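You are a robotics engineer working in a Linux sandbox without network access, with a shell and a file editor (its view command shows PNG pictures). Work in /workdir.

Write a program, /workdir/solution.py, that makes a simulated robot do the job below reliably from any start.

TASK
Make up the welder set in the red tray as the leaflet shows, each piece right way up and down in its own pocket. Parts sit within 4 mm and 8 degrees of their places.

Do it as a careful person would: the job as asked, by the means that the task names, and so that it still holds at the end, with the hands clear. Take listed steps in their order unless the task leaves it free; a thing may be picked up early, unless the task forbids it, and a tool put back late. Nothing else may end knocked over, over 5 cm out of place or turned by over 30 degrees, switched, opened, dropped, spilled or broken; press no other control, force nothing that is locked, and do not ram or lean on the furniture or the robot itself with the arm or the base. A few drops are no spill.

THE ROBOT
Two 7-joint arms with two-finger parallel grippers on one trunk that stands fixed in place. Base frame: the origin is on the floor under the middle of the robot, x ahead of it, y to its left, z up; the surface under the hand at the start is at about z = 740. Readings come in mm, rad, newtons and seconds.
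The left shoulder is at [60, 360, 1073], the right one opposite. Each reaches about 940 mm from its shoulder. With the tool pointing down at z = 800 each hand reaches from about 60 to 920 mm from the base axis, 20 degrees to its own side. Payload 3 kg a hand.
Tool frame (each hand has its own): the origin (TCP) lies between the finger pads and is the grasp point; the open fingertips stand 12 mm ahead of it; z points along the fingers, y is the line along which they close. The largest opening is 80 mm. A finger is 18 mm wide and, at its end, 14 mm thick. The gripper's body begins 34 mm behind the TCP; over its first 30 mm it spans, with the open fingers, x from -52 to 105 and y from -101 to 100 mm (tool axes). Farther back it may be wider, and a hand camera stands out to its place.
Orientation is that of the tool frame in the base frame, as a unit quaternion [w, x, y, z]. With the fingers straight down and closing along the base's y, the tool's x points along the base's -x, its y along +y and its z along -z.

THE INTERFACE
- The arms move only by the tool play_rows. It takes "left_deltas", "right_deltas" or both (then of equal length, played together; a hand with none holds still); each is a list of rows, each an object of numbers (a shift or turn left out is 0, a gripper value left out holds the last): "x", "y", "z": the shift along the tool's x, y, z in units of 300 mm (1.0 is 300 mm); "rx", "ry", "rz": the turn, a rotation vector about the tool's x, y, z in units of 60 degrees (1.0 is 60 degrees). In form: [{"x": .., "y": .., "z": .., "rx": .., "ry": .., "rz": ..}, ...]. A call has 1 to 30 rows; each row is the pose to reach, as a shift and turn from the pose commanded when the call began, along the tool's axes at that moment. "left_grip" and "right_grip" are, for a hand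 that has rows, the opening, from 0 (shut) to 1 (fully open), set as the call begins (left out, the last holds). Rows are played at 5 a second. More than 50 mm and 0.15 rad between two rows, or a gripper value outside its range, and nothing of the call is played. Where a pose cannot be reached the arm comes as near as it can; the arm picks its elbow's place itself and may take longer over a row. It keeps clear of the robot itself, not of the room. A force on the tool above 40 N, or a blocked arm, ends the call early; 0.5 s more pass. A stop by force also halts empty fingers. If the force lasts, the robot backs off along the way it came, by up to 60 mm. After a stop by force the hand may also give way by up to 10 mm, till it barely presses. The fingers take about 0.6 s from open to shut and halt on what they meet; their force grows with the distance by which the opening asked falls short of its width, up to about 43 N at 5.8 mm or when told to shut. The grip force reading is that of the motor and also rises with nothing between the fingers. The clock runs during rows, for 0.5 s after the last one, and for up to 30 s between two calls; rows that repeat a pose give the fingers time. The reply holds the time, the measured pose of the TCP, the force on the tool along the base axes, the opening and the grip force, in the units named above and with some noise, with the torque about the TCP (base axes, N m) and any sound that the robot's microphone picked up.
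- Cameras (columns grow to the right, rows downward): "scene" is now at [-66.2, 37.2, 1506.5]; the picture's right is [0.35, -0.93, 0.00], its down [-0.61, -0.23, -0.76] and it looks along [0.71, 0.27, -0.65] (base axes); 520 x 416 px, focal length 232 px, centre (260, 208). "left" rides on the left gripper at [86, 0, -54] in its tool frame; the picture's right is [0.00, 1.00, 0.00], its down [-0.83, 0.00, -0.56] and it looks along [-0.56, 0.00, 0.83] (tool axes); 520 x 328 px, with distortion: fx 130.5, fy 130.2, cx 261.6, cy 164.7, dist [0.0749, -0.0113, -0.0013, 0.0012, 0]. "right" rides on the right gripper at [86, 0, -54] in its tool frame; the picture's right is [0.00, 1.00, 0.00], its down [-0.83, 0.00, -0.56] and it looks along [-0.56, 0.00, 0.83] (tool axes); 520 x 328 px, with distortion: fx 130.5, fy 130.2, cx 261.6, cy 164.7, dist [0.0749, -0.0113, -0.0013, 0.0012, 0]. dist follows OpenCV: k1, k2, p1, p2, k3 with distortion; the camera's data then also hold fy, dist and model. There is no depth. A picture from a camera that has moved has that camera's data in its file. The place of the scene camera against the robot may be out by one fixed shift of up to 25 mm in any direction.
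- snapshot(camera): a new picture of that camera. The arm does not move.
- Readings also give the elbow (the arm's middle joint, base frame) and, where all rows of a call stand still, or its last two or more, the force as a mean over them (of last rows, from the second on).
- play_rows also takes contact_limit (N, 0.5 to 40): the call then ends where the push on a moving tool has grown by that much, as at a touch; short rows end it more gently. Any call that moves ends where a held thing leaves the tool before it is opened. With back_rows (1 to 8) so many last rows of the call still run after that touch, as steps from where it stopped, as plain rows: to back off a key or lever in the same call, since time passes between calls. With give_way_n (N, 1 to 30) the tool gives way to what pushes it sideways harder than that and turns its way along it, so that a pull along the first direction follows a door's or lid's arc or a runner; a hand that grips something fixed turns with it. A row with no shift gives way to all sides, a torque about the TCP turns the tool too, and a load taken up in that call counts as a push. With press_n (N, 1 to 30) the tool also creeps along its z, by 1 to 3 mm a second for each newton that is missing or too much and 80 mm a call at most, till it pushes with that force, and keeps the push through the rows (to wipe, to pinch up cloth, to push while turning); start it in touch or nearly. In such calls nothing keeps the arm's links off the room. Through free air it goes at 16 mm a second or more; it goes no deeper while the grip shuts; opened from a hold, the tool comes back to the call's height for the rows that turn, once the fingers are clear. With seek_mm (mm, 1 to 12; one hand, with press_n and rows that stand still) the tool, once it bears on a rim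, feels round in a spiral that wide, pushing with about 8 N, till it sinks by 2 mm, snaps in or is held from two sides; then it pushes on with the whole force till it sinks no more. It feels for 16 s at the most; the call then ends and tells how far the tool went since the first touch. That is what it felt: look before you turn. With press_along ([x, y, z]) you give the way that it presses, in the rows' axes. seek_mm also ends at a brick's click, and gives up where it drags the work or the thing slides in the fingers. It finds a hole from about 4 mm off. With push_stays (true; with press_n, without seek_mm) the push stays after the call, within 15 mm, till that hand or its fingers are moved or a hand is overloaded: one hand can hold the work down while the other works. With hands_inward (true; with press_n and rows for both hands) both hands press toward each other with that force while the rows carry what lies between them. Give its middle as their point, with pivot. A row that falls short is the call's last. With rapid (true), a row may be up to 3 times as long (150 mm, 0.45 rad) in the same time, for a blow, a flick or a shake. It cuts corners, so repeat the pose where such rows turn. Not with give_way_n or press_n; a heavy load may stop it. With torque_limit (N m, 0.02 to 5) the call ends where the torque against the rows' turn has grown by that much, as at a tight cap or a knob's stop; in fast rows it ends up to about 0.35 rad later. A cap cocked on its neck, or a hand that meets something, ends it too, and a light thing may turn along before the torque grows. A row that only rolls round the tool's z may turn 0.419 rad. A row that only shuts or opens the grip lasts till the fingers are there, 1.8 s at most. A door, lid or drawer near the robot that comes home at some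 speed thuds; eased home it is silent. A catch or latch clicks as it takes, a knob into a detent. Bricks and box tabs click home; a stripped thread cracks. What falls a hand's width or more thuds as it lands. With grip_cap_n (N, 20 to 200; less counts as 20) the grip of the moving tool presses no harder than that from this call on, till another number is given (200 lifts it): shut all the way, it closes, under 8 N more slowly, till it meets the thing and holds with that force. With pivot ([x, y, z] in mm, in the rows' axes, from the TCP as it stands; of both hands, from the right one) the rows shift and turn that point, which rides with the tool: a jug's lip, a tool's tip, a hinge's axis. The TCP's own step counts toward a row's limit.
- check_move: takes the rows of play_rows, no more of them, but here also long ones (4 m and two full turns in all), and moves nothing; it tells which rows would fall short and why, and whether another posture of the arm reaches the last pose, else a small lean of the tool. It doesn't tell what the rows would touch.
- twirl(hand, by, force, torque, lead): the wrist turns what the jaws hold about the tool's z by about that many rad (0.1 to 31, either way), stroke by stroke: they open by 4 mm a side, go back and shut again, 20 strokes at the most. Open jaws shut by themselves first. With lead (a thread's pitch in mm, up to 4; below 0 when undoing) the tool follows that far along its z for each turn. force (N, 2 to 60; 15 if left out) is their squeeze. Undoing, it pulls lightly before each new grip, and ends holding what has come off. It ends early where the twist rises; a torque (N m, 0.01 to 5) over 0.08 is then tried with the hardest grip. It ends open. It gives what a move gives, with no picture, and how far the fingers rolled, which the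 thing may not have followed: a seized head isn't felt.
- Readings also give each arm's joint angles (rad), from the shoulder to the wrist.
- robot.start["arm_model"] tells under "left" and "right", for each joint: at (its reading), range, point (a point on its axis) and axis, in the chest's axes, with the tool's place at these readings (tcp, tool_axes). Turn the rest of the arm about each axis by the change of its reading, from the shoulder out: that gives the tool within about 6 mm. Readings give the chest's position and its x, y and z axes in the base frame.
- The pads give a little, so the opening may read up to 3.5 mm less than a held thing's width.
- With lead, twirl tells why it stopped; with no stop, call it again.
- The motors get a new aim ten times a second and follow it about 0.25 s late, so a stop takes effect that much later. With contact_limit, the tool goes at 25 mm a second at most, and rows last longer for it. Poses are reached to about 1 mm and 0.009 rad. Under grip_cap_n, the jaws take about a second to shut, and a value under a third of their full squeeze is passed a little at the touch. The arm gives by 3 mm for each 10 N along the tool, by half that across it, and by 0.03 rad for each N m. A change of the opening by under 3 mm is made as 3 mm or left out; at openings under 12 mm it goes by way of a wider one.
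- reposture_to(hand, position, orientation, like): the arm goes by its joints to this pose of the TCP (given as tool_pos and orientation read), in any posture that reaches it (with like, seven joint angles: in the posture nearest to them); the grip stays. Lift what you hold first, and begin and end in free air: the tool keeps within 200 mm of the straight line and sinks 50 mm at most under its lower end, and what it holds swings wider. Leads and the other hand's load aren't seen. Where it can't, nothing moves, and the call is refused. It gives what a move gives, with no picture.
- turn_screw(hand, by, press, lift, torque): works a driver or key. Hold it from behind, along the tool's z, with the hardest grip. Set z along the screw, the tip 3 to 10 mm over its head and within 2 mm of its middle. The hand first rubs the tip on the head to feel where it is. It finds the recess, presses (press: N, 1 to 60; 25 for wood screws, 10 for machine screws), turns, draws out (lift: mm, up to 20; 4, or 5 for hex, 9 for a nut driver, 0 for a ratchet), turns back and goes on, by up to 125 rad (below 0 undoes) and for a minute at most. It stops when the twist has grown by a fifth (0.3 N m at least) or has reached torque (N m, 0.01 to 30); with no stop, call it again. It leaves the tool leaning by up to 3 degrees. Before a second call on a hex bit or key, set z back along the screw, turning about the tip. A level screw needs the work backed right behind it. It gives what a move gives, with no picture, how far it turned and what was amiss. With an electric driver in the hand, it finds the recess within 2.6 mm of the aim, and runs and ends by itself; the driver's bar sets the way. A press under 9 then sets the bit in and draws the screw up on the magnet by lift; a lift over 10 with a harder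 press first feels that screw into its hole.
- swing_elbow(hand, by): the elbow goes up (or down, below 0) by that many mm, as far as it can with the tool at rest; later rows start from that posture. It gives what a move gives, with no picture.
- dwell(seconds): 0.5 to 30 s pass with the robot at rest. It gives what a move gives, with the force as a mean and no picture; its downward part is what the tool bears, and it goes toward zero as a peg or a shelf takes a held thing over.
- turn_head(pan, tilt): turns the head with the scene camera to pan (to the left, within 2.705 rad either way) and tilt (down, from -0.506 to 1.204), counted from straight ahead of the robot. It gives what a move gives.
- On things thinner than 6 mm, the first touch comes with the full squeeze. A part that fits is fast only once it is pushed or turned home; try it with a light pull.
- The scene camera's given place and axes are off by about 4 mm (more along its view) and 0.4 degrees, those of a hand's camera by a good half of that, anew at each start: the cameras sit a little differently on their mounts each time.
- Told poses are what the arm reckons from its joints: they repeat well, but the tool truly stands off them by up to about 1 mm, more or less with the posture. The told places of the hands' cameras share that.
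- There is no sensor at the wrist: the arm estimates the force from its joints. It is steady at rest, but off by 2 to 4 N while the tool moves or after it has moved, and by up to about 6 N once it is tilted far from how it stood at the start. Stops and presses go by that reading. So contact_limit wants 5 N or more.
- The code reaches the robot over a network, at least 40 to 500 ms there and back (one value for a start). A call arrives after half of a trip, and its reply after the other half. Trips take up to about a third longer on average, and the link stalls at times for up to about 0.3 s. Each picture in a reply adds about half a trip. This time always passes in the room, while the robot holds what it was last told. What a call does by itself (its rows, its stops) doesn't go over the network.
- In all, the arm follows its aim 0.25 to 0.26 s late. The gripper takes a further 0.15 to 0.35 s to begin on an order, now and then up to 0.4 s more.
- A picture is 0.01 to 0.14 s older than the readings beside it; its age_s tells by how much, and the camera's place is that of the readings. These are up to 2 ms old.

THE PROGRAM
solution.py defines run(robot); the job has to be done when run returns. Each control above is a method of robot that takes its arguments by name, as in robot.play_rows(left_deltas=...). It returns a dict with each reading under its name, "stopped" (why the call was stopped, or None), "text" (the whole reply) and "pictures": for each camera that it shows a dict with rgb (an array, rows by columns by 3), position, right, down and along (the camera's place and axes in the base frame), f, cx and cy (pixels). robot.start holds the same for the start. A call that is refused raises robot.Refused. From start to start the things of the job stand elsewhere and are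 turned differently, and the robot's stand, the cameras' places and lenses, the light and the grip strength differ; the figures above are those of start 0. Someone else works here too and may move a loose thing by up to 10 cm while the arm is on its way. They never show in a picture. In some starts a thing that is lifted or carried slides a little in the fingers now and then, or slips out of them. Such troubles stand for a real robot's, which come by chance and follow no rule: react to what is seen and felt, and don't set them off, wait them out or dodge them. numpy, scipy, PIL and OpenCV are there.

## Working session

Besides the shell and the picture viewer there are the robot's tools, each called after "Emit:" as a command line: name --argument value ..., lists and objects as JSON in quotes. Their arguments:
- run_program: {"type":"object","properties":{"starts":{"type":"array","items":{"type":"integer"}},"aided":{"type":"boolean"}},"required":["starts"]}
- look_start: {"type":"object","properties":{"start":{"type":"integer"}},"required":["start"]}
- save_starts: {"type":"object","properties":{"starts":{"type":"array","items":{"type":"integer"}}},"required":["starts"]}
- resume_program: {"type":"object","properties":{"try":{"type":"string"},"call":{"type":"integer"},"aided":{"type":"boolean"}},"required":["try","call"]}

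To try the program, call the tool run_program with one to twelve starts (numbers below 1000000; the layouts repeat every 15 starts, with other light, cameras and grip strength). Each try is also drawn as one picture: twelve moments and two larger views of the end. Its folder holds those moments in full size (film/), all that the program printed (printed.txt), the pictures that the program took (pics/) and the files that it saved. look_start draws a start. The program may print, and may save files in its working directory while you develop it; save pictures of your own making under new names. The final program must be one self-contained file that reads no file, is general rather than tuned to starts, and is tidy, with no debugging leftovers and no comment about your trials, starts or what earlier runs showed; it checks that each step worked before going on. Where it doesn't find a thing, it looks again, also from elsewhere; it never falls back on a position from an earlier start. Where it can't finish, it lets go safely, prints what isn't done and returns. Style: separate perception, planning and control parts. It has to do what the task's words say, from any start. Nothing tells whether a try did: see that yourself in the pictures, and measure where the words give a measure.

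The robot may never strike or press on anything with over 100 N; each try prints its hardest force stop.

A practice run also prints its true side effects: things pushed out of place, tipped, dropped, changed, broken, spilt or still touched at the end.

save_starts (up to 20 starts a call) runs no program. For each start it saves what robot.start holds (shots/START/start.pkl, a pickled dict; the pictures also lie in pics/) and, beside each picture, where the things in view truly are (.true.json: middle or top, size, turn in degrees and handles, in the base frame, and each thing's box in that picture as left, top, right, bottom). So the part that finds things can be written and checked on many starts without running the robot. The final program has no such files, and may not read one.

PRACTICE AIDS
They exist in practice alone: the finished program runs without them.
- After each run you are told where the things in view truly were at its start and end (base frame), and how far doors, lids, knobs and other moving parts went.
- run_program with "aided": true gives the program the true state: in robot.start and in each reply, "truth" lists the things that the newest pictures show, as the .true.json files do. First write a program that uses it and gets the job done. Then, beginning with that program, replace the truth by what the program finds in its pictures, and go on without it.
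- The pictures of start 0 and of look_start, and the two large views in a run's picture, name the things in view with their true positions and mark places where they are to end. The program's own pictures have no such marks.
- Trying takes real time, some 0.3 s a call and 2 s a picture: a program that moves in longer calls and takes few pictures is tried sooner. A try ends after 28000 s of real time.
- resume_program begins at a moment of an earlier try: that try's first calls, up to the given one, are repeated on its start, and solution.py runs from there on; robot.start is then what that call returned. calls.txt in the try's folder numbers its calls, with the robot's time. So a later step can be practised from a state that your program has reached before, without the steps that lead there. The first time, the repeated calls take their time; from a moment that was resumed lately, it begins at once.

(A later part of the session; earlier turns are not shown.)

```bash
cd /workdir; cat src/50_job.py; cat dev/build.sh; cat dev/hook.py dev/inject.py
```

```text
# ======================================================================================
# The job
# ======================================================================================

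ROUNDS = 3
ATTEMPTS = 16

# Stances of the tool, high above everything, that show the table from all sides.
SURVEY = np.array([(470, 782, 1030, 40, 0, 18), (515, 380, 1010, 0, 0, 10),
                   (470, 18, 1030, -40, 0, 18), (695, 84, 1070, -200, 0, 15),
                   (645, 400, 1060, -180, 0, 10), (660, 725, 1070, -150, 0, 15),
                   (440, 400, 1010, -170, 0, 0)]) * (1, 1, 1, DEG, DEG, DEG)
SEARCH_SPOTS = np.array(list(product((380, 590, 780), (0, 220, 440, 660, 860))))
NUDGES = ((0, 0), (0, 0), (1.3, 0), (-1.3, 0))


@dataclass
class Load:
    piece: Piece
    held: np.ndarray        # its pose in the tool's frame
    view: View              # shows it held like that
    for_pocket: bool        # if not, it is to be stood on the table and taken afresh

    def bodies_at(self, tool):
        return self.piece.shape.bodies_at(tool @ self.held)


class Job:
    def __init__(self, robot):
        self.arm, self.world, self.load = Arm(robot), World(), None

    # ---- getting about

    def riders(self, opening=FULL_OPENING):
        """Points all over the hand and what it holds."""
        if self.load:
            load = apply(self.load.held, load_points(self.load.piece))
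            return np.vstack([hand_points(round(self.arm.opening)), load])
        return np.vstack([hand_points(round(self.arm.opening)), hand_points(opening)])

    def route_to(self, pose, obstacles, opening=FULL_OPENING):
        """A load is carried low, and the empty hand goes above anything that may be moved."""
        clearance, least = (13, 44) if self.load else (20, 72)
        return plan_route(obstacles, self.arm.aim, pose, self.riders(opening), clearance,
                          self.world.table + least)

    def go(self, pose, obstacles, opening=FULL_OPENING):
        self.arm.travel(self.route_to(pose, obstacles, opening), None if self.load else opening)

    def carry(self, pose):
        """Carries the load to above a pose of the tool."""
        self.arm.travel(self.route_to(pose, Obstacles(self.world))[:-1])

    # ---- looking

    def look_around(self, spot, height=130):
        """Three pictures of a spot from different sides."""
        arm, obstacles = self.arm, Obstacles(self.world)
        side = 1 if stances_of(arm.aim)[3] > easy_heading(arm.aim[:3, 3]) else -1
        views = []
        for twist in np.array([115, 0, -115]) * DEG * side:
            with suppress(Shortfall):
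                self.go(plan_outlook(obstacles, spot, twist, height, self.riders()), obstacles)
            views.append(arm.look())
        return views

    def survey(self):
        """Finds the tray, the leaflet and the pieces, and learns how the camera sits."""
        arm, world = self.arm, self.world
        arm.park_right_arm()
        arm.rise(max(1040 - arm.aim[2, 3], 0))
        views = []
        for nearer in (0, 35):
            for stance in SURVEY:
                arm.travel([stance - (nearer, 0, nearer / 2, 0, 0, 0)], FULL_OPENING)
                views.append(arm.look())
            arm.camera.table_colour = table_colour(views)
            tray = find_tray(views, TABLE_Z, 0.2)
            if tray is not None:
                break
        else:
            raise Setback("the tray is nowhere to be seen")
        world.tray = calibrate(arm.camera, views, tray)
        world.leaflet = find_leaflet(views, world.tray)
        map_clutter(world, views)
        views += self.look_around(world.tray[:3, 3], 110)
        world.tray = calibrate(arm.camera, views, world.tray)
        find_pieces(world, views, PIECES)
        map_clutter(world, views)

    def search(self, piece):
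        """Looks for a lost piece where it was last, then ever further from there."""
        world = self.world
        last = world.lost[piece]
        for spot in [last] + sorted(SEARCH_SPOTS, key=lambda spot: np.linalg.norm(spot - last[:2])):
            views = self.look_around(spot)
            if follow_tray(world, views):
                for found in [lost for lost in world.lost if is_seated(world, views, lost)]:
                    world.tick_off(found)
            notice_changes(world, views)
            find_pieces(world, views, list(world.lost), tumbled=True)
            if piece not in world.lost:
                return
        del world.lost[piece]
        print(f"The {piece.name} is nowhere to be seen.")

    def check_piece(self, piece):
        """Takes a close look at a piece from above; tells how it has moved."""
        world, view = self.world, self.arm.look()
        pose = world.loose[piece]
        best, fit = identify(world, view, piece)
        if fit.score < (0.4 if stands_flat(pose) else 0.25):
            world.lose(piece, pose[:3, 3])
        elif best is not piece:
            world.loose[piece], world.loose[best] = world.loose[best], fit.pose
            raise Setback(f"the {best.name} was mistaken for it")
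        else:
            world.loose[piece] = fit.pose
        notice_changes(world, [view])
        if world.lost:
            raise Setback("something has been moved")
        return fit.pose @ inverse(pose)

    def check_load(self):
        """Takes a look at the load and the tray; tells whether the tray was to be seen."""
        load, view = self.load, self.arm.look()
        slide = slide_between(load.view, view, load.piece, load.held)
        if slide is not None:
            load.held, load.view = slide @ load.held, view
            raise Setback("it has slid in the fingers")
        notice_changes(self.world, [view])
        return follow_tray(self.world, [view], load.bodies_at(view.tool))

    # ---- taking

    def take(self, piece):
        arm, world = self.arm, self.world
        obstacles = Obstacles(world)
        grasp, for_pocket = plan_taking(world, piece, obstacles)
        if grasp is None:
            world.lose(piece, world.loose[piece][:3, 3])
            raise Setback("there is no way to take it")
        top = apply(world.loose[piece], piece.corners)[:, 2].max()
        above = shift(z=top + 20 + FINGERTIP - grasp.tool[2, 3])
        world.failed_grasps.append(grasp.tool)
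        self.go(above @ grasp.tool, obstacles, grasp.opening)
        tool = self.check_piece(piece) @ grasp.tool
        if distance(tool, grasp.tool) > 5 or angle_between(tool, grasp.tool) > 8 * DEG:
            raise Setback("it is not quite where it was")
        arm.move(above @ tool)
        if arm.feel(tool, 8) > 3:
            world.lose(piece, tool[:3, 3])
            raise Setback("the fingers met something on the way down")
        arm.grip(0)
        view = arm.look()
        fit = refit(view, piece, tool @ grasp.held, world.bodies(piece), 4.0)
        for_pocket &= abs(arm.opening + 1 - piece.width) < 3 and fit.score > 0.25
        if abs(arm.opening - piece.width) > 0.45 * piece.width:
            arm.grip(grasp.opening)
            world.lose(piece, tool[:3, 3])
            raise Setback("the fingers did not shut on it")
        held = inverse(view.tool) @ fit.pose if for_pocket else grasp.held
        arm.hold, self.load = arm.opening, Load(piece, held, view, for_pocket)
        world.failed_grasps.pop()
        del world.loose[piece]

    # ---- putting down

    def put_down(self):
        """Puts the load into its pocket if it is held well for that, else on the table."""
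        world, load = self.world, self.load
        obstacles, heading = Obstacles(world), stances_of(self.arm.aim)[3]
        if load.for_pocket:
            goals = pocket_goals(world, load.piece)
            if placing := plan_placing(load.piece, load.held, goals, obstacles, heading):
                return self.insert(placing)
        for goals in table_goals(world, load.piece, obstacles, self.arm.aim @ load.held):
            if placing := plan_placing(load.piece, load.held, goals, obstacles, heading):
                return self.set_down(placing)
        self.arm.feel(shift(z=world.table - self.arm.aim[2, 3]) @ self.arm.aim, 6)
        self.let_go()

    def let_go(self, square_up=False):
        """Opens and rises; a second pinch squares a piece that may have rolled as it dropped."""
        arm, piece = self.arm, self.load.piece
        pose, wide = arm.pose @ self.load.held, arm.opening + 1 + 2 * RELEASE_GAP
        self.load = None
        self.world.lose(piece, pose[:3, 3])
        for opening in (wide, piece.width - 2, wide) if square_up else (wide,):
            arm.grip(opening)
        arm.rise(apply(pose, piece.corners)[:, 2].max() + 20 + FINGERTIP - arm.aim[2, 3])

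    def set_down(self, placing):
        """Stands the load on the table."""
        arm, world, piece = self.arm, self.world, self.load.piece
        tool = placing.goal @ inverse(self.load.held)
        self.carry(tool)
        self.check_load()
        if arm.feel(shift(z=-8) @ tool, 7, 4.0) > 8 + 13:
            world.block(self.load.bodies_at(tool), 45)
            raise Setback("something is in the way on the table")
        self.let_go()
        pose = levelled(piece, placing.goal, world.table)
        fit = refit(arm.look(), piece, pose, world.bodies())
        if stands_flat(pose) and fit.score > 0.6:
            world.enter(piece, fit.pose)

    def push_in(self, seated, drop):
        """Lowers the load toward the tool's pose for its seat; tells whether it got in."""
        arm = self.arm
        deep_enough = seated[2, 3] + max(drop, 0) + 2.5
        for _ in range(2):
            arm.feel(shift(z=max(drop, -1.0)) @ seated, 6, 2.5)
            if arm.pose[2, 3] < deep_enough:
                return True
        if not self.load.piece.leeway:
            self.check_load()
            arm.seek()
        return arm.pose[2, 3] < deep_enough

    def insert(self, placing):
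        """Puts the load into its pocket; it counts as lost until it is seen to be seated."""
        arm, world, load, piece = self.arm, self.world, self.load, self.load.piece
        in_tray = inverse(world.tray) @ placing.goal @ inverse(load.held)

        def tool(height):
            return shift(z=height) @ world.tray @ in_tray

        aimed = tool(piece.depth)
        self.carry(aimed)
        if not (seen := self.check_load()):
            follow_tray(world, self.look_around(world.tray[:3, 3]))
        if distance(tool(piece.depth), aimed) > 8 or angle_between(tool(0), aimed) > 3 * DEG:
            raise Setback("the tray has been moved")
        if not seen:
            self.carry(aimed)
        for nudge in NUDGES if arm.feel(tool(piece.depth + 6), 8) < 3 else ():
            self.check_load()
            arm.move(tool(piece.depth + 3) @ shift(*nudge))
            if self.push_in(tool(0) @ shift(*nudge), placing.drop):
                break
            arm.rise(tool(piece.depth + 6)[2, 3] - arm.aim[2, 3])
        else:
            load.for_pocket = False
            raise Setback("it does not go into its pocket")
        self.let_go(square_up=piece.kind == "marker")
        views = [arm.look()]
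        follow_tray(world, views, piece.shape.bodies_at(seat(piece, world.tray)))
        if is_seated(world, views, piece):
            world.tick_off(piece)

    # ---- the whole

    def advance(self, piece):
        """Finds what is lost, takes the piece unless it is held, and puts it down."""
        world = self.world
        while world.lost and not self.load:
            self.search(piece if piece in world.lost else next(iter(world.lost)))
        if piece in world.loose:
            self.take(piece)
        if self.load:
            self.put_down()

    def put_in(self, piece):
        """Works on a piece till it is seated, or gives up on it with the hand empty."""
        world = self.world
        if piece not in world.loose and piece not in world.lost:
            world.lose(piece, world.tray[:3, 3])
        for attempt in range(2 * ATTEMPTS):
            wanted = piece in world.loose or piece in world.lost
            if not self.load and (attempt >= ATTEMPTS or not wanted):
                return
            if attempt >= ATTEMPTS:
                self.load.for_pocket = False
            try:
                self.advance(piece)
            except Setback as setback:
                print(f"{piece.name}: {setback}.")
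                if self.load and self.arm.hold is None:
                    world.lose(piece, (self.arm.pose @ self.load.held)[:3, 3])
                    self.load = None
        if self.load:
            raise Setback(f"the {piece.name} cannot be put down")

    def inspect(self):
        """Looks the tray over, and takes what is not seated off the list of what is done."""
        world = self.world
        views = self.look_around(world.tray[:3, 3])
        follow_tray(world, views)
        for piece in [piece for piece in world.seated if not is_seated(world, views, piece)]:
            world.lose(piece, seat(piece, world.tray)[:3, 3])

    def do(self):
        self.survey()
        for _ in range(ROUNDS):
            for piece in PIECES:
                if piece not in self.world.seated:
                    self.put_in(piece)
            self.inspect()
            if len(self.world.seated) == len(PIECES):
                return

    def withdraw(self):
        """Sets down whatever is still held, and takes the hand up, clear of everything."""
        arm = self.arm
        if self.load:
            arm.feel(shift(z=self.world.table - arm.aim[2, 3]) @ arm.aim, 6)
            self.let_go()
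        arm.rise(max(TABLE_Z + 230 - arm.aim[2, 3], 0))


def run(robot):
    job = Job(robot)
    for stage in (job.do, job.withdraw):
        try:
            stage()
        except Setback as setback:
            print(f"Stopped: {setback}.")
    missing = [piece.name for piece in PIECES if piece not in job.world.seated]
    print(f"Not done: {', '.join(missing)}." if missing else "The welder set is made up.")
#!/bin/bash
# dev/build.sh [extra files]: solution.py = all of src + extras (dev/hook.py for logging)
cd /workdir; cat src/*.py "$@" > solution.py; python3 -m py_compile solution.py && wc -l solution.py


# ---- development logging (not part of the final build)
import pickle, sys, time, traceback
np.set_printoptions(precision=1, suppress=True, linewidth=200)
LOG, TRUTH, LINES = [], {}, []
WORD = {20: 'twenty', 25: 'twenty-five', 32: 'thirty-two', 40: 'forty'}
JOB = []
def truename(p):
    if p.kind == 'die':
        n, _, k, _ = p.name.split(); return f'{WORD[int(n)]} millimetre {k} die'
    return {'tape': 'round tape measure', 'marker': 'wax marker', 'stand': 'welder stand', 'welder': 'tested pipe welder'}[p.kind]
def note(*a):
    t = JOB[0].arm.reply.get('clock', 0) if JOB else 0
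    LINES.append(f'{t:7.1f} ' + ' '.join(str(x) for x in a))
_print = print
def print(*a):
    note('PRINT', *a); _print(f'{JOB[0].arm.reply["clock"]:.0f}', *a)
def stack():
    f = sys._getframe(2); n = []
    while f:
        if 'self' in f.f_locals and isinstance(f.f_locals['self'], Job) and f.f_code.co_name not in ('advance', 'put_down'): n.append(f.f_code.co_name)
        f = f.f_back
    return '/'.join(n[::-1][1:])
def packed(p):
    ok, b = cv2.imencode('.jpg', np.ascontiguousarray(np.asarray(p['rgb'])[..., ::-1]), [cv2.IMWRITE_JPEG_QUALITY, 97, cv2.IMWRITE_JPEG_SAMPLING_FACTOR, cv2.IMWRITE_JPEG_SAMPLING_FACTOR_444])
    return {**p, 'rgb': b.tobytes()}
class Spy:
    def __init__(s, r): s.r, s.start, s.Refused = r, r.start, r.Refused
    def __getattr__(s, name):
        def call(**k):
            r = getattr(s.r, name)(**k)
            if name == 'snapshot':
                a = JOB[0].arm; ld = JOB[0].load; w = JOB[0].world
                LOG.append(dict(tag=stack(), pic=packed(r['pictures']['left']), tool=a.pose, opening=a.opening, truth=r.get('truth'), clock=a.reply['clock'], piece=CUR[0],
                                held=ld.held if ld else None, tray=w.tray, seated=[PIECES.index(p) for p in w.seated], loose={PIECES.index(p): q for p, q in w.loose.items()},
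                                lost={PIECES.index(p): q for p, q in w.lost.items()}))
                for t in r.get('truth', []): TRUTH[t['name']] = t
                t = CUR[0] is not None and [t for t in r.get('truth', []) if t['name'] == truename(PIECES[CUR[0]])]
                note('  look', len(LOG) - 1, stack(), (t[0]['centre'], t[0]['yaw'], t[0]['tilt'], 'in tool', apply(inverse(a.pose), t[0]['centre'])) if t else '')
            elif 'left_tool_pos' in r:
                st = stances_of(measured_pose(r, 'left'))
                note('   ', name, len(k.get('left_deltas', [])), {a: b for a, b in k.items() if 'deltas' not in a}, st[:3], st[3:] / DEG, 'F', r['left_contact_force'], 'o', r['left_opening'], 'elb', np.array(r['left_elbow']).round(), r['stopped'] or '')
            return r
        return call
CUR = [None]
def _wrap(name, show):
    f = globals()[name]
    def g(*a, **k):
        r = f(*a, **k); show(r, *a, **k); return r
    globals()[name] = g
def _fit(r, shape, views, pose, *a, **k):
    who = sys._getframe(2).f_code.co_name
    if who == '<listcomp>': who = sys._getframe(3).f_code.co_name
    if who in ('refit', 'follow_tray', 'is_seated'):
        d = twist_of(inverse(shift(*pose[:3, 3])) @ r.pose @ inverse(pose) @ shift(*pose[:3, 3]))
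        note('      fit', who, [p.name for p in PIECES if p.shape is shape], f'{r.score:.2f}', r.count, d[:3], d[3:] / DEG)
_wrap('fit_shape', _fit)
_wrap('plan_taking', lambda r, w, p, *a: r[0] and note('PLAN', p.name, f'{r[0].cost:.1f}', r[1], stances_of(r[0].tool) / (1, 1, 1, DEG, DEG, DEG), 'open', r[0].opening))
_wrap('slide_between', lambda r, *a: r is not None and note('SLIDE', twist_of(r) / (1, 1, 1, DEG, DEG, DEG)))
def _method(name, show):
    f = getattr(Job, name)
    def g(s, *a, **k):
        show(s, *a, **k); return f(s, *a, **k)
    setattr(Job, name, g)
_method('insert', lambda s, p: note('INSERT drop', round(float(p.drop), 1), 'cost', round(float(p.cost), 1)))
_method('set_down', lambda s, p: note('SETDOWN', p.goal[:3, 3], 'tilt', round(tilt_of(p.goal) / DEG), 'drop', round(float(p.drop), 1)))
_method('search', lambda s, p: note('SEARCH', p.name, s.world.lost[p]))
_wrap('find_pieces', lambda r, w, v, ps, **k: note('FOUND', {p.name: (w.loose[p][:3, 3], round(tilt_of(w.loose[p]) / DEG)) if p in w.loose else None for p in ps}))
_put_in, _init, _run = Job.put_in, Job.__init__, run
def put_in(s, piece):
    CUR[0] = PIECES.index(piece); note('=====', piece.name); return _put_in(s, piece)
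def init(s, robot): _init(s, robot); JOB[:] = [s]
Job.put_in, Job.__init__ = put_in, init
def run(robot):
    try:
        _run(Spy(robot))
    except Exception:
        _print(traceback.format_exc()[-900:]); note(traceback.format_exc())
    finally:
        c, w = JOB[0].arm.camera, JOB[0].world
        pickle.dump(dict(log=LOG[:330], mount=c.mount, corr=c.correction, table=c.table_colour, truth=TRUTH, leaflet=w.leaflet, clutter=w.clutter, front=w.front_edge), open('log.pkl', 'wb'))
        open('trace.txt', 'w').write('\n'.join(LINES))


# ---- development only: lets pieces fall on purpose, to exercise the recovery
RNG, DROPPED = [], set()
_insert = Job.insert
def insert(s, placing):
    if not RNG: RNG.append(np.random.default_rng(int(abs(s.arm.robot.start['left_tool_pos'][0] * 1000 + s.arm.robot.start['right_tool_pos'][1] * 10))))
    rng, p, arm = RNG[0], s.load.piece, s.arm
    if p not in DROPPED:
        DROPPED.add(p)
        if rng.random() < CHANCE.get(p.kind, 0.6):
            tool = placing.goal @ inverse(s.load.held)
            back = (arm.aim[:3, 3] - tool[:3, 3]) * (1, 1, 0); far = np.linalg.norm(back); back /= far
            d = min(rng.choice([rng.uniform(8, 30), rng.uniform(30, 170)]), far)
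            s.carry(shift(*back * (d + 15)) @ tool)
            note('INJECT', p.name, 'short by', round(d), 'height', round(float((arm.aim @ s.load.held)[2, 3] - s.world.table)))
            wide, arm.hold = arm.hold + 14, None
            arm.play([shift(*-back * k * 8) @ arm.aim for k in (1, 2, 3)], wide)
            raise Setback('INJECTED drop')
    return _insert(s, placing)
CHANCE = {'welder': 0.5, 'stand': 0.8, 'marker': 0.8}
Job.insert = insert
```

```bash
cd /workdir; cat dev/lib.py dev/cases.py dev/t_stray.py dev/two.sh dev/collect.py; cat dev/t_seated.py dev/t_plan.py; ls runs; du -sh runs
```

```text
import os,glob,pickle,re,sys,time
exec(''.join(open(f).read() for f in sorted(glob.glob('/workdir/src/*.py'))),globals())
np.set_printoptions(precision=2,suppress=True,linewidth=200)
MOUNT=shift(86.2,0,-54.1); MOUNT[:3,:3]=np.array([[0,1,0],[-.8265,0,-.5629],[-.5629,0,.8265]]).T
def mkview(p,cam,opening=80):
    v=View(p,cam,opening); v.raw=p['rgb']; return v
WORD={20:'twenty',25:'twenty-five',32:'thirty-two',40:'forty'}
def truename(p):
    if p.kind=='die':
        n,_,k,_=p.name.split(); return f'{WORD[int(n)]} millimetre {k} die'
    return {'tape':'round tape measure','marker':'wax marker','stand':'welder stand','welder':'tested pipe welder'}[p.kind]
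def truepose(T,name):
    t=[t for t in T if t['name']==name]
    return on_table(*t[0]['centre'][:2],t[0]['yaw']*DEG) if t else None
def draw(v,items,sc=3,covers=(),gamma=1.0,crop=None):
    im=cv2.resize((255*(v.raw[...,::-1]/255.)**gamma).astype(np.uint8),None,fx=sc,fy=sc,interpolation=cv2.INTER_CUBIC)
    for sh,po in items:
        e=measure_edges(v,sh,po,2.0,covers)
        for q,m,f in zip(v.project(e.points),e.misses,e.found):
            cv2.circle(im,tuple(int(round(a*8)) for a in (q+.5)*sc-.5),8,(255,255,0) if f and abs(m)<.7 else (0,255,255) if f else (255,0,255),-1,cv2.LINE_AA,3)
    if crop is not None:
        c=v.project(np.array([crop[0]],float))[0]; im=cv2.getRectSubPix(im,(crop[1]*sc,crop[2]*sc),tuple(map(float,c*sc)))
    return im[::-1,::-1].copy()
def sheet(ims,nc,path='/workdir/v/m1.png'):
    ims=list(ims)
    while len(ims)%nc: ims.append(ims[0]*0)
    cv2.imwrite(path,np.vstack([np.hstack(ims[i:i+nc]) for i in range(0,len(ims),nc)]))
def runmount(D):
    t=np.median([twist_of(inverse(MOUNT)@inverse(l['tool'])@told_pose(l['pic'])) for l in D['log'] if 'tool' in l],axis=0)
    return MOUNT@step(t)
def unpack(p):
    if isinstance(p['rgb'],bytes): p={**p,'rgb':cv2.imdecode(np.frombuffer(p['rgb'],np.uint8),1)[...,::-1]}
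    return p
def world_of(l,D):
    w=World(); w.tray=l['tray']; w.leaflet=D['leaflet']; w.clutter=D['clutter'].copy(); w.front_edge=D['front']; w.seated=[PIECES[i] for i in l['seated']]
    w.loose={PIECES[i]:p for i,p in l['loose'].items()}; w.lost={PIECES[i]:p for i,p in l.get('lost',{}).items()}; return w
def camera_of(D):
    cam=Camera(D['mount'] if 'mount' in D else runmount(D)); cam.correction=D['corr']; cam.table_colour=D['table']; cam.slack=1.0; return cam
def view_of(l,cam):
    p=unpack(l['pic']); v=View(p,cam,l['opening']); v.log=l; v.raw=p['rgb']; v.tag=l['tag']; v.truth=l.get('truth'); return v
def loadrun(path):
    D=pickle.load(open(f'/workdir/runs/{path}/log.pkl','rb')); cam=Camera(D['mount'] if 'mount' in D else runmount(D)); cam.correction=D['corr']; cam.table_colour=D['table']; cam.slack=1.0
    V=[]
    for l in D['log']:
        V.append(view_of(l,cam))
    return V,list(D['truth'].values()),cam
def ortho(v,pose,z,xs,ys,sc=4,mask=True,gamma=.7):
    X,Y=np.meshgrid(np.arange(xs[0],xs[1],1/sc)+.5/sc,np.arange(ys[1],ys[0],-1/sc)-.5/sc)
    P=apply(pose,np.c_[X.ravel(),Y.ravel(),np.full(X.size,z)])
    px=v.project(P).astype(np.float32).reshape(*X.shape,2)
    im=cv2.remap((255*(v.raw[...,::-1]/255.)**gamma).astype(np.uint8),px[...,0],px[...,1],cv2.INTER_CUBIC)
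    if mask: im[~v.sees(P).reshape(X.shape)]=0
    return im
def gridon(im,xs,ys,sc,st=10):
    im=im.copy()
    for x in range(int(np.ceil(xs[0]/st))*st,int(xs[1]),st):
        u=int((x-xs[0])*sc); im[:,u]=im[:,u]*.7+60; 
        if x%(2*st)==0: cv2.putText(im,str(x),(u+1,12),0,.4,(0,255,255),1)
    for y in range(int(np.ceil(ys[0]/st))*st+st*(ys[0]%st==0),int(ys[1]),st):
        u=int((ys[1]-y)*sc); im[u]=im[u]*.7+60
        if y%(2*st)==0: cv2.putText(im,str(y),(1,u-1),0,.4,(0,255,255),1)
    return im
def loadsurvey(s):
    D=pickle.load(open(glob.glob(f'/workdir/runs/00[67]_start{s}/log.pkl')[0],'rb')); log=D['log'] if isinstance(D,dict) else D
    cam=Camera(MOUNT); V=[mkview(l[2],cam) for l in log[1:7]]
    cam.table_colour=table_colour(V); return V,pickle.load(open('/workdir/dev/truths.pkl','rb'))[s],cam
PAL=np.array([(255,255,255),(110,140,160),(0,0,220),(0,200,0),(255,60,0),(0,230,230),(30,30,30),(120,0,120)],np.uint8)
"""cases(): one per injected drop: world, 3 first views, 5 close views, truth"""
from lib import *
def cases(pattern='016'):
    for d in sorted(glob.glob(f'/workdir/runs/{pattern}_start*')):
        D=pickle.load(open(d+'/log.pkl','rb')); L=D['log']; cam=camera_of(D); n=0
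        while n<len(L):
            if L[n]['tag']=='put_in/look_around':
                m=n+3
                while m<len(L) and L[m]['tag']=='put_in': m+=1
                p=PIECES[L[n]['piece']]; T={t['name']:t for l in L[n:m] for t in l['truth']}
                if truename(p) in T: yield dict(name=f"{d.split('start')[1]}:{n}",piece=p,world=lambda l=L[n],D=D:world_of(l,D),first=[view_of(l,cam) for l in L[n:n+3]],close=[view_of(l,cam) for l in L[n+3:m]],true=T[truename(p)],T=T,log=L[n])
                n=m
            else: n+=1
from cases import *
k=-1; part=int(sys.argv[1]); mode=sys.argv[2]; only=set(map(int,sys.argv[3:]))
for c in cases():
    if not c['close']: continue
    k+=1
    if k%2!=part or (only and k not in only): continue
    w,p,t=c['world'](),c['piece'],c['true']; views={'3':c['first'],'8':c['first']+c['close'],'c':c['close'][::2],'6':c['first']+c['close'][::2]}[mode]; t0=time.time()
    tr=Traces(w,views,p.shape.outlines[0].colour); H=tr.heaps(w.lost[p],min(p.radius,35)); t1=time.time()
    d=[np.linalg.norm(h[:2]-t['centre'][:2]) for h in H]
    if not H: print(k,p.name,'NO HEAP'); continue
    i=int(np.argmin(d)); F=locate(tr,p,H[i]); F.sort(key=lambda f:-(f.score-.3)*f.count)
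    cen=(p.corners.min(0)+p.corners.max(0))/2
    def show(f): return f'{f.score:.2f}/{f.count} s{tr.support(apply(f.pose,probe_points(p))).mean():.2f} e{np.linalg.norm(apply(f.pose,cen)-t["centre"]):.0f} t{tilt_of(f.pose)/DEG:.0f}'
    others=[f for f in F if not alike(p,f.pose,F[0].pose)]
    ok=np.linalg.norm(apply(F[0].pose,cen)-t['centre'])<4 and (p.kind=='marker' or abs(tilt_of(F[0].pose)/DEG-t['tilt'])<7)
    print(f'{k:2d} {"ok " if ok else "BAD"} {p.name[:12]:12s} t{t["tilt"]:<3} heap {i}/{len(H)} {d[i]:.0f} | {show(F[0])} | {show(others[0]) if others else ""} | {t1-t0:.1f}+{time.time()-t1:.1f}s',flush=True)
#!/bin/bash
# dev/two.sh script args: runs parts 0 and 1 side by side
export OMP_NUM_THREADS=1; cd /workdir/dev; s=$1; shift
python3 $s 0 "$@" > /tmp/a.txt 2>&1 & python3 $s 1 "$@" > /tmp/b.txt 2>&1; wait; sort -n -s /tmp/a.txt /tmp/b.txt


# ---- development only: drops every piece once and photographs where it lands
ROUNDS, ATTEMPTS, SEARCH_SPOTS = 1, 5, SEARCH_SPOTS[:0]
RNG, DROPPED = [], set()
_insert = Job.insert
def gather(s, p):
    arm = s.arm
    s.look_around(s.world.lost[p])
    t = TRUTH.get(truename(p))
    note('TRUE', p.name, t['centre'], t['yaw'], t['tilt'])
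    if t['tilt'] > 2 or p.kind == 'marker':
        extra(s, t['centre'], max(110, t['centre'][2] - TABLE_Z + 70))
def extra(s, c, height):
    obstacles = Obstacles(s.world)
    side = 1 if stances_of(s.arm.aim)[3] > easy_heading(s.arm.aim[:3, 3]) else -1
    for twist in np.array([130, 65, 0, -65, -130]) * DEG * side:
        h = easy_heading(np.array(c)) + twist
        spot = np.array(c[:2]) - 40 * np.array([np.cos(h), np.sin(h)])
        s.go(plan_outlook(obstacles, spot, twist, height, s.riders()), obstacles); s.arm.look()
Job.gather, Job.extra = gather, extra
def insert(s, placing):
    if not RNG: RNG.append(np.random.default_rng(int(abs(s.arm.robot.start['left_tool_pos'][0] * 1000 + s.arm.robot.start['right_tool_pos'][1] * 10))))
    rng, p, arm, w = RNG[0], s.load.piece, s.arm, s.world
    if p in DROPPED: return _insert(s, placing)
    DROPPED.add(p)
    tool = placing.goal @ inverse(s.load.held)
    if rng.random() < 0.25 and p.kind != 'welder':
        here = arm.aim
        arm.rise(75)
        st = stances_of(arm.aim); st[2] += 0
        if np.linalg.norm(st[:2] - SHOULDER[:2]) < 700:
            st[5] = 48 * DEG
            if p.kind == 'stand': st[4:] = 35 * DEG, 0
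            arm.glide(st); note('INJECT tilted', p.name)
            wide, arm.hold = arm.hold + 14, None
            arm.grip(wide)
            w.lose(p, (arm.pose @ s.load.held)[:3, 3]); s.load = None
            s.gather(p); raise Setback('INJECTED drop')
    if rng.random() < 0.55:
        other = PIECES[rng.integers(0, 11)] if rng.random() < 0.6 else p
        a = rng.uniform(0, 2 * np.pi); r = min(other.radius, 25) + rng.uniform(-9, 3)
        target = seat(other, w.tray)[:2, 3] + r * np.array([np.cos(a), np.sin(a)])
    else:
        target = apply(w.tray, [rng.uniform(-175, 175), rng.uniform(-135, 30), 0])[:2]
    if p.kind == 'welder': target = placing.goal[:2, 3] + (rng.uniform(-60, 0), rng.uniform(-20, 150))
    back = np.r_[arm.aim[:2, 3] - target, 0]; back /= np.linalg.norm(back)
    goal = shift(*(target - placing.goal[:2, 3] + 18 * back[:2])) @ tool
    s.carry(goal)
    note('INJECT', p.name, 'height', round(float((arm.aim @ s.load.held)[2, 3] - w.table)))
    wide, arm.hold = arm.hold + 14, None
    arm.play([shift(*-back * k * 8) @ arm.aim for k in (1, 2, 3)], wide)
    w.lose(p, (arm.pose @ s.load.held)[:3, 3]); s.load = None
    s.gather(p); raise Setback('INJECTED drop')
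Job.insert = insert
_print = lambda *a: None
from lib import *
import collections
def world_of(l,D):
    w=World(); w.tray=l['tray']; w.leaflet=D['leaflet']; w.seated=[PIECES[i] for i in l['seated']]; w.loose={PIECES[i]:p for i,p in l['loose'].items()}; return w
def measure(w,views,p):
    pose=seat(p,w.tray)
    fits=[fit_shape(p.shape,views,way,np.array([0.3,0.3,8,0.05,0.05,0.003]),4.0,covers=w.bodies(p),floor=w.table+TRAY_TOP+1) for way in (pose,shift(z=p.depth/2)@pose)]
    f=max(fits,key=lambda f:f.score); e=apply(f.pose,p.corners)-apply(pose,p.corners)
    return f.score,np.linalg.norm(e.mean(0)),e[:,2].max(),f.count
R=collections.defaultdict(list); R1=collections.defaultdict(list)
for d in sorted(glob.glob('/workdir/runs/%s_start*'%sys.argv[1])):
    name=d.split('/')[-1]; V,T,cam=loadrun(name); D=pickle.load(open(d+'/log.pkl','rb'))
    for v in V:
        if v.tag.endswith('insert'):
            w=world_of(v.log,D); p=PIECES[v.log['piece']]; follow_tray(w,[v],p.shape.bodies_at(seat(p,w.tray))); R1[p].append(measure(w,[v],p))
    views=V[-3:]; w=world_of(views[0].log,D); follow_tray(w,views)
    for p in w.seated: R[p].append(measure(w,views,p))
for RR in (R1,R):
    for p in PIECES:
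        a=np.array(RR[p]); print(f'{p.name:18s} score',np.percentile(a[:,0],[0,50]),'mean',np.percentile(a[:,1],[50,100]),'maxz',np.percentile(a[:,2],[50,100]),'n',np.percentile(a[:,3],[0,50]))
exec(open('/workdir/dev/lib.py').read())
for s in map(int,sys.argv[1:]):
    V,T,cam=loadsurvey(s); w=World(); w.tray,w.leaflet,w.clutter=pickle.load(open(f'/workdir/dev/world{s}.pkl','rb'))[:3]; w.front_edge=215
    for p in PIECES: w.loose[p]=shift(z=w.table-740)@truepose(T,truename(p))
    print('start',s); t00=time.time()
    for p in PIECES:
        for k in range(3):
            t0=time.time(); g,fp=plan_taking(w,p,Obstacles(w))
            r=np.linalg.norm(w.loose[p][:2,3]-SHOULDER[:2])
            if g is None: print('  NO PLAN',p.name,round(r)); break
            pose=w.loose.pop(p); ot=Obstacles(w); a=stances_of(g.tool)
            pl=fp and plan_placing(p,g.held,pocket_goals(w,p),ot,a[3])
            if not pl:
                assert not fp
                pl=next(q for q in (plan_placing(p,g.held,G,ot,a[3]) for G in table_goals(w,p,ot,pose)) if q)
            tool=pl.goal@inverse(g.held); b=stances_of(tool)
            pts=np.vstack([hand_points(round(p.width)),apply(g.held,load_points(p))])
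            R=plan_route(ot,g.tool,shift(z=p.depth)@tool,pts,13,w.table+44)
            det=np.linalg.norm(R[1][:2]-R[0][:2]); sw=wrap(yaw_of(g.tool@g.held)-yaw_of(pose))/DEG
            if g.cost+pl.cost>7 or not fp or det>0 or p.kind in os.environ.get('V',''):
                print(f'  {p.name:17s} r{r:4.0f} {"direct" if fp else "RELOC "} cost {g.cost:4.1f}+{pl.cost:4.1f}',(a[3:]/DEG).round(),f'sw {sw:.0f} open {g.opening} tip {g.tool[2,3]-12-w.table:.0f} ->',(b[3:]/DEG).round(),f'drop {pl.drop:.1f} up {R[0][2]-g.tool[2,3]:.0f} det {det:.0f} {time.time()-t0:.1f}s',flush=True)
            if fp: break
            w.loose[p]=levelled(p,pl.goal,w.table)
        w.loose.pop(p,None); w.seated.append(p)
002_start1
003_start0
004_start0
005_start4
006_start1
006_start2
006_start6
007_start0
007_start10
007_start11
007_start12
007_start13
007_start14
007_start3
007_start4
007_start5
007_start7
007_start8
007_start9
008_start13
008_start3
009_start13
010_start13
011_start13
012_start0
012_start3
012_start4
013_start1
013_start10
013_start11
013_start12
013_start13
013_start14
013_start2
013_start5
013_start6
013_start7
013_start8
013_start9
014_start16
014_start19
014_start27
014_start29
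015_start15
015_start18
015_start20
015_start28
016_start31
016_start33
016_start35
016_start36
016_start39
016_start43
849M	runs
```

```bash
cd /workdir; export OMP_NUM_THREADS=1; (V=marker python3 dev/t_plan.py 0 1 2 > /tmp/a.txt 2>&1 &  V=marker python3 dev/t_plan.py 12 13 14 > /tmp/b.txt 2>&1; wait); cat /tmp/a.txt /tmp/b.txt; dev/build.sh
```

```text
start 0
  25 mm spigot die  r 803 direct cost  4.0+ 1.6 [-155.    0.   20.] sw 75 open 47 tip 18 -> [-134.   -0.   20.] drop -3.2 up 64 det 60 0.5s
  wax marker        r 846 direct cost 11.2+ 3.4 [  4.   0. -15.] sw 0 open 38 tip 9 -> [  1.   0. -15.] drop 2.5 up 71 det 0 1.0s
  pipe welder       r 750 direct cost  2.4+ 0.7 [89.  0.  0.] sw 0 open 80 tip 30 -> [1. 0. 0.] drop 1.0 up 69 det 130 0.4s
start 1
  40 mm spigot die  r 856 direct cost  7.9+ 3.5 [-159.    0.   45.] sw -45 open 62 tip 15 -> [-148.    0.   45.] drop 1.0 up 44 det 0 0.4s
  wax marker        r 656 direct cost  0.0+ 2.3 [-19.   0.   0.] sw 0 open 38 tip 6 -> [ 2. -0. -0.] drop 3.0 up 68 det 0 0.5s
start 2
  wax marker        r 837 RELOC  cost  6.1+ 5.5 [-93.  -0.  25.] sw 0 open 38 tip 5 -> [-90.   0.  25.] drop 0.0 up 54 det 0 1.3s
  wax marker        r 685 direct cost  0.0+ 3.9 [-90.  -0.  -0.] sw 0 open 38 tip 6 -> [-77.   0.   0.] drop 3.0 up 44 det 0 0.5s
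  welder stand      r 778 direct cost  1.1+ 6.2 [48.  0.  0.] sw 0 open 62 tip 15 -> [-77.   0.   0.] drop 10.5 up 71 det 0 0.5s
start 12
  20 mm socket die  r 800 direct cost  2.6+ 1.0 [-154.    0.   10.] sw -45 open 54 tip 15 -> [-138.   -0.   10.] drop 1.0 up 52 det 60 0.5s
  wax marker        r 838 RELOC  cost 13.9+ 5.6 [-102.    0.   30.] sw -45 open 64 tip 6 -> [-105.    0.   30.] drop 0.0 up 54 det 0 0.9s
  wax marker        r 636 direct cost  0.0+ 2.6 [75.  0.  0.] sw 0 open 38 tip 6 -> [-3.  0.  0.] drop 3.0 up 68 det 0 0.5s
  welder stand      r 794 direct cost  4.8+ 6.4 [-3. -0. -5.] sw 0 open 62 tip 15 -> [-3.  0. -5.] drop 11.3 up 72 det 0 0.6s
start 13
  wax marker        r 731 direct cost  0.0+ 2.5 [-54.   0.   0.] sw 0 open 38 tip 6 -> [ 4. -0.  0.] drop 3.0 up 72 det 0 0.5s
start 14
  wax marker        r 659 direct cost  0.0+ 2.2 [-15.   0.   0.] sw 0 open 38 tip 6 -> [-0. -0.  0.] drop 3.0 up 68 det 0 0.5s
  welder stand      r 876 RELOC  cost 15.5+ 6.2 [-164.    0.   30.] sw 15 open 69 tip 18 -> [-105.    0.   30.] drop -12.5 up 44 det 0 0.8s
  pipe welder       r 745 direct cost  3.3+ 0.7 [-93.  -0.  -0.] sw 0 open 80 tip 30 -> [-0. -0.  0.] drop 1.0 up 63 det 71 0.5s
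1877 solution.py
```

Emit:
run_program --starts '[47,52,54]'

```text
start 47: the program ran to its end; ended at 526 s after 305 calls; force stops 0; side effects: none; picture: runs/017_start47/film.png
truly, at the start (base frame, mm): moulded set tray middle [485.0, 498.0, 752.0], turned -167.0 degrees; twenty millimetre socket die middle [471.0, 162.0, 754.0], turned 108.0 degrees; twenty millimetre spigot die middle [520.0, 276.0, 755.0], turned -7.0 degrees; twenty-five millimetre socket die middle [377.0, 85.0, 755.0], turned 15.0 degrees; twenty-five millimetre spigot die middle [672.0, 106.0, 756.0], turned 18.0 degrees; thirty-two millimetre socket die middle [369.0, 177.0, 756.0], turned -74.0 degrees; thirty-two millimetre spigot die middle [596.0, 255.0, 757.0], turned -119.0 degrees; forty millimetre socket die middle [692.0, 188.0, 758.0], turned -30.0 degrees; forty millimetre spigot die middle [562.0, 120.0, 759.0], turned -86.0 degrees; tested pipe welder middle [565.0, 778.0, 768.0], turned -11.0 degrees; welder stand middle [551.0, 963.0, 759.0], turned -42.0 degrees; wax marker middle [675.0, 928.0, 748.0], turned -3.0 degrees; round tape measure middle [303.0, 781.0, 751.0], turned 58.0 degrees; ceramic spacer middle [500.0, 5.0, 752.0], turned -90.0 degrees; ceramic spacer middle [552.0, 5.0, 752.0], turned -90.0 degrees; short spacer middle [605.0, 20.0, 747.0], turned -90.0 degrees
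truly, at the end (base frame, mm): moulded set tray middle [485.0, 498.0, 752.0], turned -167.0 degrees; twenty millimetre socket die middle [609.0, 554.0, 766.0], turned 103.0 degrees; twenty millimetre spigot die middle [595.0, 613.0, 769.0], turned -14.0 degrees; twenty-five millimetre socket die middle [557.0, 542.0, 767.0], turned 22.0 degrees; twenty-five millimetre spigot die middle [542.0, 601.0, 770.0], turned 24.0 degrees; thirty-two millimetre socket die middle [496.0, 528.0, 768.0], turned -76.0 degrees; thirty-two millimetre spigot die middle [483.0, 587.0, 771.0], turned -112.0 degrees; forty millimetre socket die middle [427.0, 512.0, 770.0], turned -37.0 degrees; forty millimetre spigot die middle [415.0, 572.0, 773.0], turned -80.0 degrees; tested pipe welder middle [498.0, 442.0, 776.0], turned -167.0 degrees; welder stand middle [362.0, 533.0, 776.0], turned -167.0 degrees; wax marker middle [326.0, 526.0, 765.0], turned 13.0 degrees; round tape measure middle [597.0, 496.0, 765.0], turned 63.0 degrees; leaflet middle [834.0, 503.0, 873.0], turned -90.0 degrees; mounting flange middle [515.0, -555.0, 747.0], turned -90.0 degrees
The welder set is made up.

start 52: the program ran to its end; ended at 513 s after 320 calls; force stops 0; side effects: none; picture: runs/017_start52/film.png
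truly, at the start (base frame, mm): moulded set tray middle [540.0, 411.0, 752.0], turned -170.0 degrees; twenty millimetre socket die middle [555.0, 134.0, 754.0], turned 141.0 degrees; twenty millimetre spigot die middle [613.0, 36.0, 755.0], turned -142.0 degrees; twenty-five millimetre socket die middle [625.0, 151.0, 755.0], turned -14.0 degrees; twenty-five millimetre spigot die middle [347.0, 152.0, 756.0], turned -111.0 degrees; thirty-two millimetre socket die middle [715.0, -11.0, 756.0], turned 125.0 degrees; thirty-two millimetre spigot die middle [519.0, -46.0, 757.0], turned 21.0 degrees; forty millimetre socket die middle [865.0, 62.0, 758.0], turned 4.0 degrees; forty millimetre spigot die middle [552.0, 215.0, 759.0], turned -165.0 degrees; tested pipe welder middle [711.0, 773.0, 768.0], turned -101.0 degrees; welder stand middle [293.0, 671.0, 759.0], turned -21.0 degrees; wax marker middle [425.0, 738.0, 748.0], turned -120.0 degrees; round tape measure middle [291.0, 510.0, 751.0], turned -165.0 degrees; short spacer middle [605.0, -80.0, 747.0], turned -90.0 degrees; ceramic spacer middle [552.0, -95.0, 752.0], turned -90.0 degrees; short spacer middle [657.0, -80.0, 747.0], turned -90.0 degrees
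truly, at the end (base frame, mm): moulded set tray middle [540.0, 411.0, 752.0], turned -170.0 degrees; twenty millimetre socket die middle [668.0, 462.0, 766.0], turned 147.0 degrees; twenty millimetre spigot die middle [656.0, 521.0, 769.0], turned -137.0 degrees; twenty-five millimetre socket die middle [614.0, 452.0, 767.0], turned -9.0 degrees; twenty-five millimetre spigot die middle [603.0, 512.0, 770.0], turned -113.0 degrees; thirty-two millimetre socket die middle [553.0, 442.0, 768.0], turned 130.0 degrees; thirty-two millimetre spigot die middle [542.0, 501.0, 771.0], turned 20.0 degrees; forty millimetre socket die middle [485.0, 429.0, 770.0], turned -18.0 degrees; forty millimetre spigot die middle [473.0, 488.0, 773.0], turned -166.0 degrees; tested pipe welder middle [551.0, 352.0, 776.0], turned -170.0 degrees; welder stand middle [419.0, 453.0, 769.0], turned 10.0 degrees; wax marker middle [383.0, 447.0, 765.0], turned -170.0 degrees; round tape measure middle [651.0, 403.0, 765.0], turned -167.0 degrees; leaflet middle [861.0, 350.0, 873.0], turned -92.0 degrees; mounting flange middle [515.0, -655.0, 747.0], turned -90.0 degrees; heat shield middle [510.0, -225.0, 747.0], turned -90.0 degrees
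40 mm socket die: it has slid in the fingers.
tape measure: something has been moved.
The welder set is made up.

start 54: the program ran to its end; ended at 557 s after 315 calls; force stops 0; side effects: none; picture: runs/017_start54/film.png
truly, at the start (base frame, mm): moulded set tray middle [600.0, 412.0, 752.0], turned -92.0 degrees; twenty millimetre socket die middle [706.0, 199.0, 754.0], turned 171.0 degrees; twenty millimetre spigot die middle [809.0, 73.0, 755.0], turned -139.0 degrees; twenty-five millimetre socket die middle [677.0, 135.0, 755.0], turned -69.0 degrees; twenty-five millimetre spigot die middle [518.0, 107.0, 756.0], turned 131.0 degrees; thirty-two millimetre socket die middle [323.0, 52.0, 756.0], turned 125.0 degrees; thirty-two millimetre spigot die middle [427.0, 62.0, 757.0], turned -122.0 degrees; forty millimetre socket die middle [404.0, 261.0, 758.0], turned -176.0 degrees; forty millimetre spigot die middle [573.0, 198.0, 759.0], turned -94.0 degrees; tested pipe welder middle [606.0, 655.0, 768.0], turned -3.0 degrees; welder stand middle [573.0, 846.0, 759.0], turned 14.0 degrees; wax marker middle [762.0, 827.0, 748.0], turned -51.0 degrees; round tape measure middle [309.0, 489.0, 751.0], turned -94.0 degrees; cartridge heater middle [675.0, -94.0, 776.0], turned -90.0 degrees; short spacer middle [657.0, -30.0, 747.0], turned -90.0 degrees; short spacer middle [605.0, -30.0, 747.0], turned -90.0 degrees
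truly, at the end (base frame, mm): moulded set tray middle [597.0, 413.0, 752.0], turned -92.0 degrees; twenty millimetre socket die middle [575.0, 549.0, 766.0], turned 172.0 degrees; twenty millimetre spigot die middle [514.0, 550.0, 769.0], turned -93.0 degrees; twenty-five millimetre socket die middle [572.0, 493.0, 767.0], turned -71.0 degrees; twenty-five millimetre spigot die middle [513.0, 496.0, 770.0], turned 126.0 degrees; thirty-two millimetre socket die middle [571.0, 432.0, 768.0], turned 126.0 degrees; thirty-two millimetre spigot die middle [510.0, 434.0, 771.0], turned -115.0 degrees; forty millimetre socket die middle [568.0, 363.0, 770.0], turned -171.0 degrees; forty millimetre spigot die middle [508.0, 365.0, 773.0], turned -96.0 degrees; tested pipe welder middle [656.0, 411.0, 776.0], turned -92.0 degrees; welder stand middle [532.0, 303.0, 769.0], turned 88.0 degrees; wax marker middle [530.0, 265.0, 765.0], turned -92.0 degrees; round tape measure middle [628.0, 521.0, 765.0], turned -91.0 degrees; leaflet middle [868.0, 415.0, 873.0], turned -91.0 degrees; mounting flange middle [515.0, -605.0, 747.0], turned -90.0 degrees
25 mm socket die: it has slid in the fingers.
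The welder set is made up.
```

View /workdir/runs/017_start47/film.png

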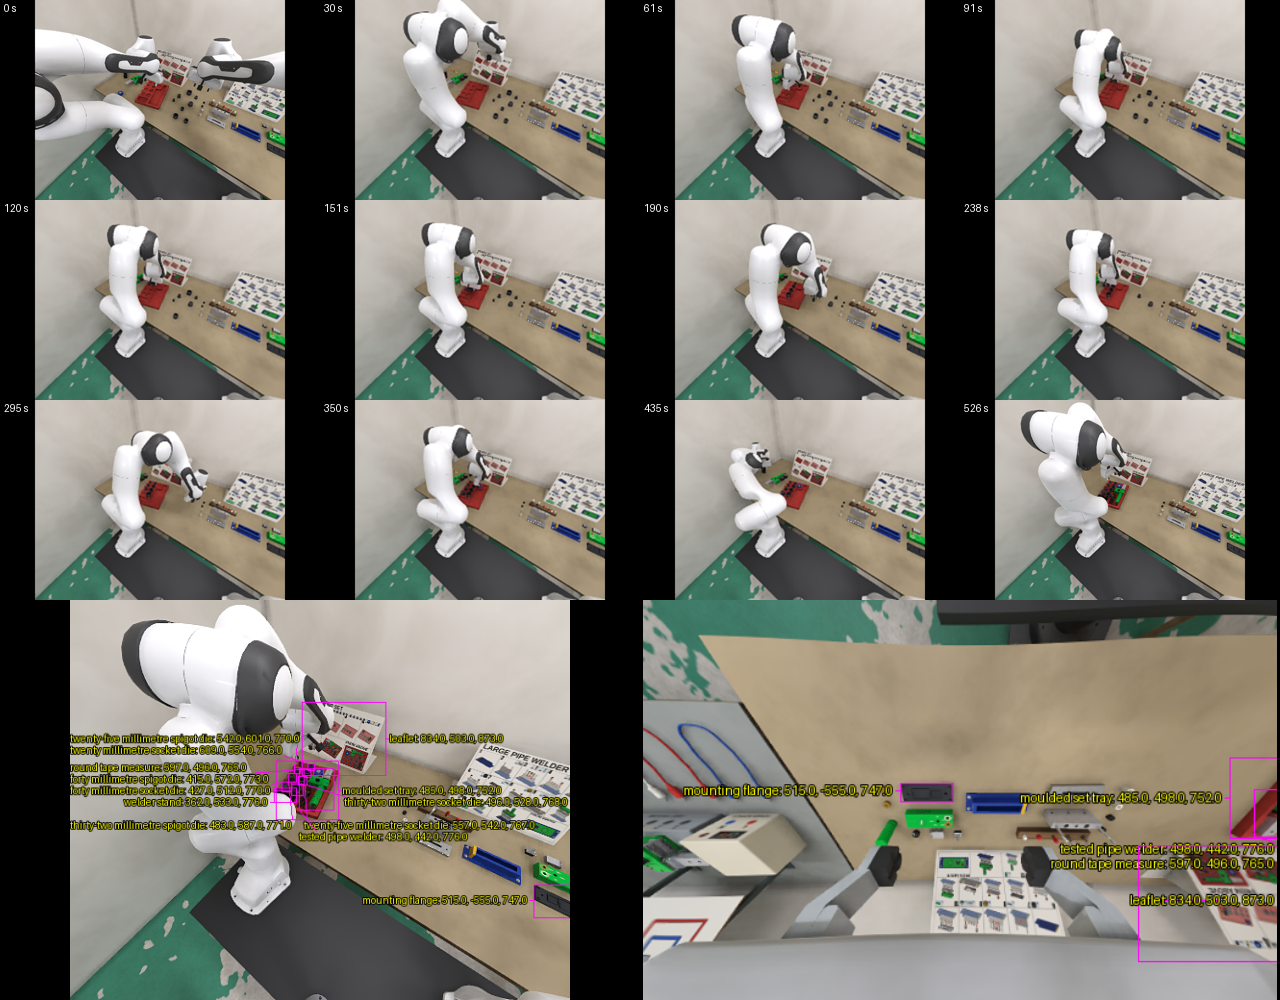

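```bash
cd /workdir; ls runs/017_start47 runs/017_start47/pics | head -30; ls runs/017_start47/pics | wc -l; tail -60 runs/017_start47/calls.txt | cut -c1-220
```

```text
runs/017_start47:
calls.txt
film
film.png
pics
printed.txt
solution.py

runs/017_start47/pics:
000_left.json
000_left.png
000_right.json
000_right.png
000_scene.json
000_scene.png
005_left.json
005_left.png
008_left.json
008_left.png
010_left.json
010_left.png
014_left.json
014_left.png
017_left.json
017_left.png
019_left.json
019_left.png
022_left.json
022_left.png
025_left.json
172
246 419.4 s play_rows
247 419.5 s snapshot
248 424.9 s play_rows
249 425.9 s play_rows
250 427.0 s play_rows
251 427.1 s snapshot
252 428.3 s play_rows
253 430.8 s play_rows
254 432.6 s play_rows
255 432.7 s snapshot
256 434.9 s play_rows
257 439.2 s play_rows
258 443.5 s play_rows
259 444.9 s swing_elbow
260 445.1 s snapshot
261 447.8 s play_rows
262 448.0 s snapshot
263 449.4 s play_rows
264 450.8 s play_rows
265 451.9 s dwell
266 453.3 s play_rows
267 454.4 s dwell
268 455.7 s play_rows
269 455.9 s snapshot
270 457.3 s play_rows
271 458.7 s play_rows
272 459.9 s dwell
273 461.3 s play_rows
274 462.4 s dwell
275 463.7 s play_rows
276 465.1 s play_rows
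277 465.3 s snapshot
278 470.1 s play_rows
279 474.2 s play_rows
280 474.4 s snapshot
281 475.6 s play_rows
282 478.3 s play_rows
283 480.0 s play_rows
284 480.2 s snapshot
285 482.2 s play_rows
286 487.3 s play_rows
287 492.4 s play_rows
288 493.7 s swing_elbow
289 493.9 s snapshot
290 496.2 s play_rows
291 496.4 s snapshot
292 497.8 s play_rows
293 500.0 s play_rows
294 501.1 s play_rows
295 502.4 s play_rows
296 502.5 s snapshot
297 504.3 s play_rows
298 508.2 s play_rows
299 508.4 s snapshot
300 514.4 s play_rows
301 514.6 s snapshot
302 520.8 s play_rows
303 522.2 s play_rows
304 522.4 s snapshot
305 525.7 s play_rows
```

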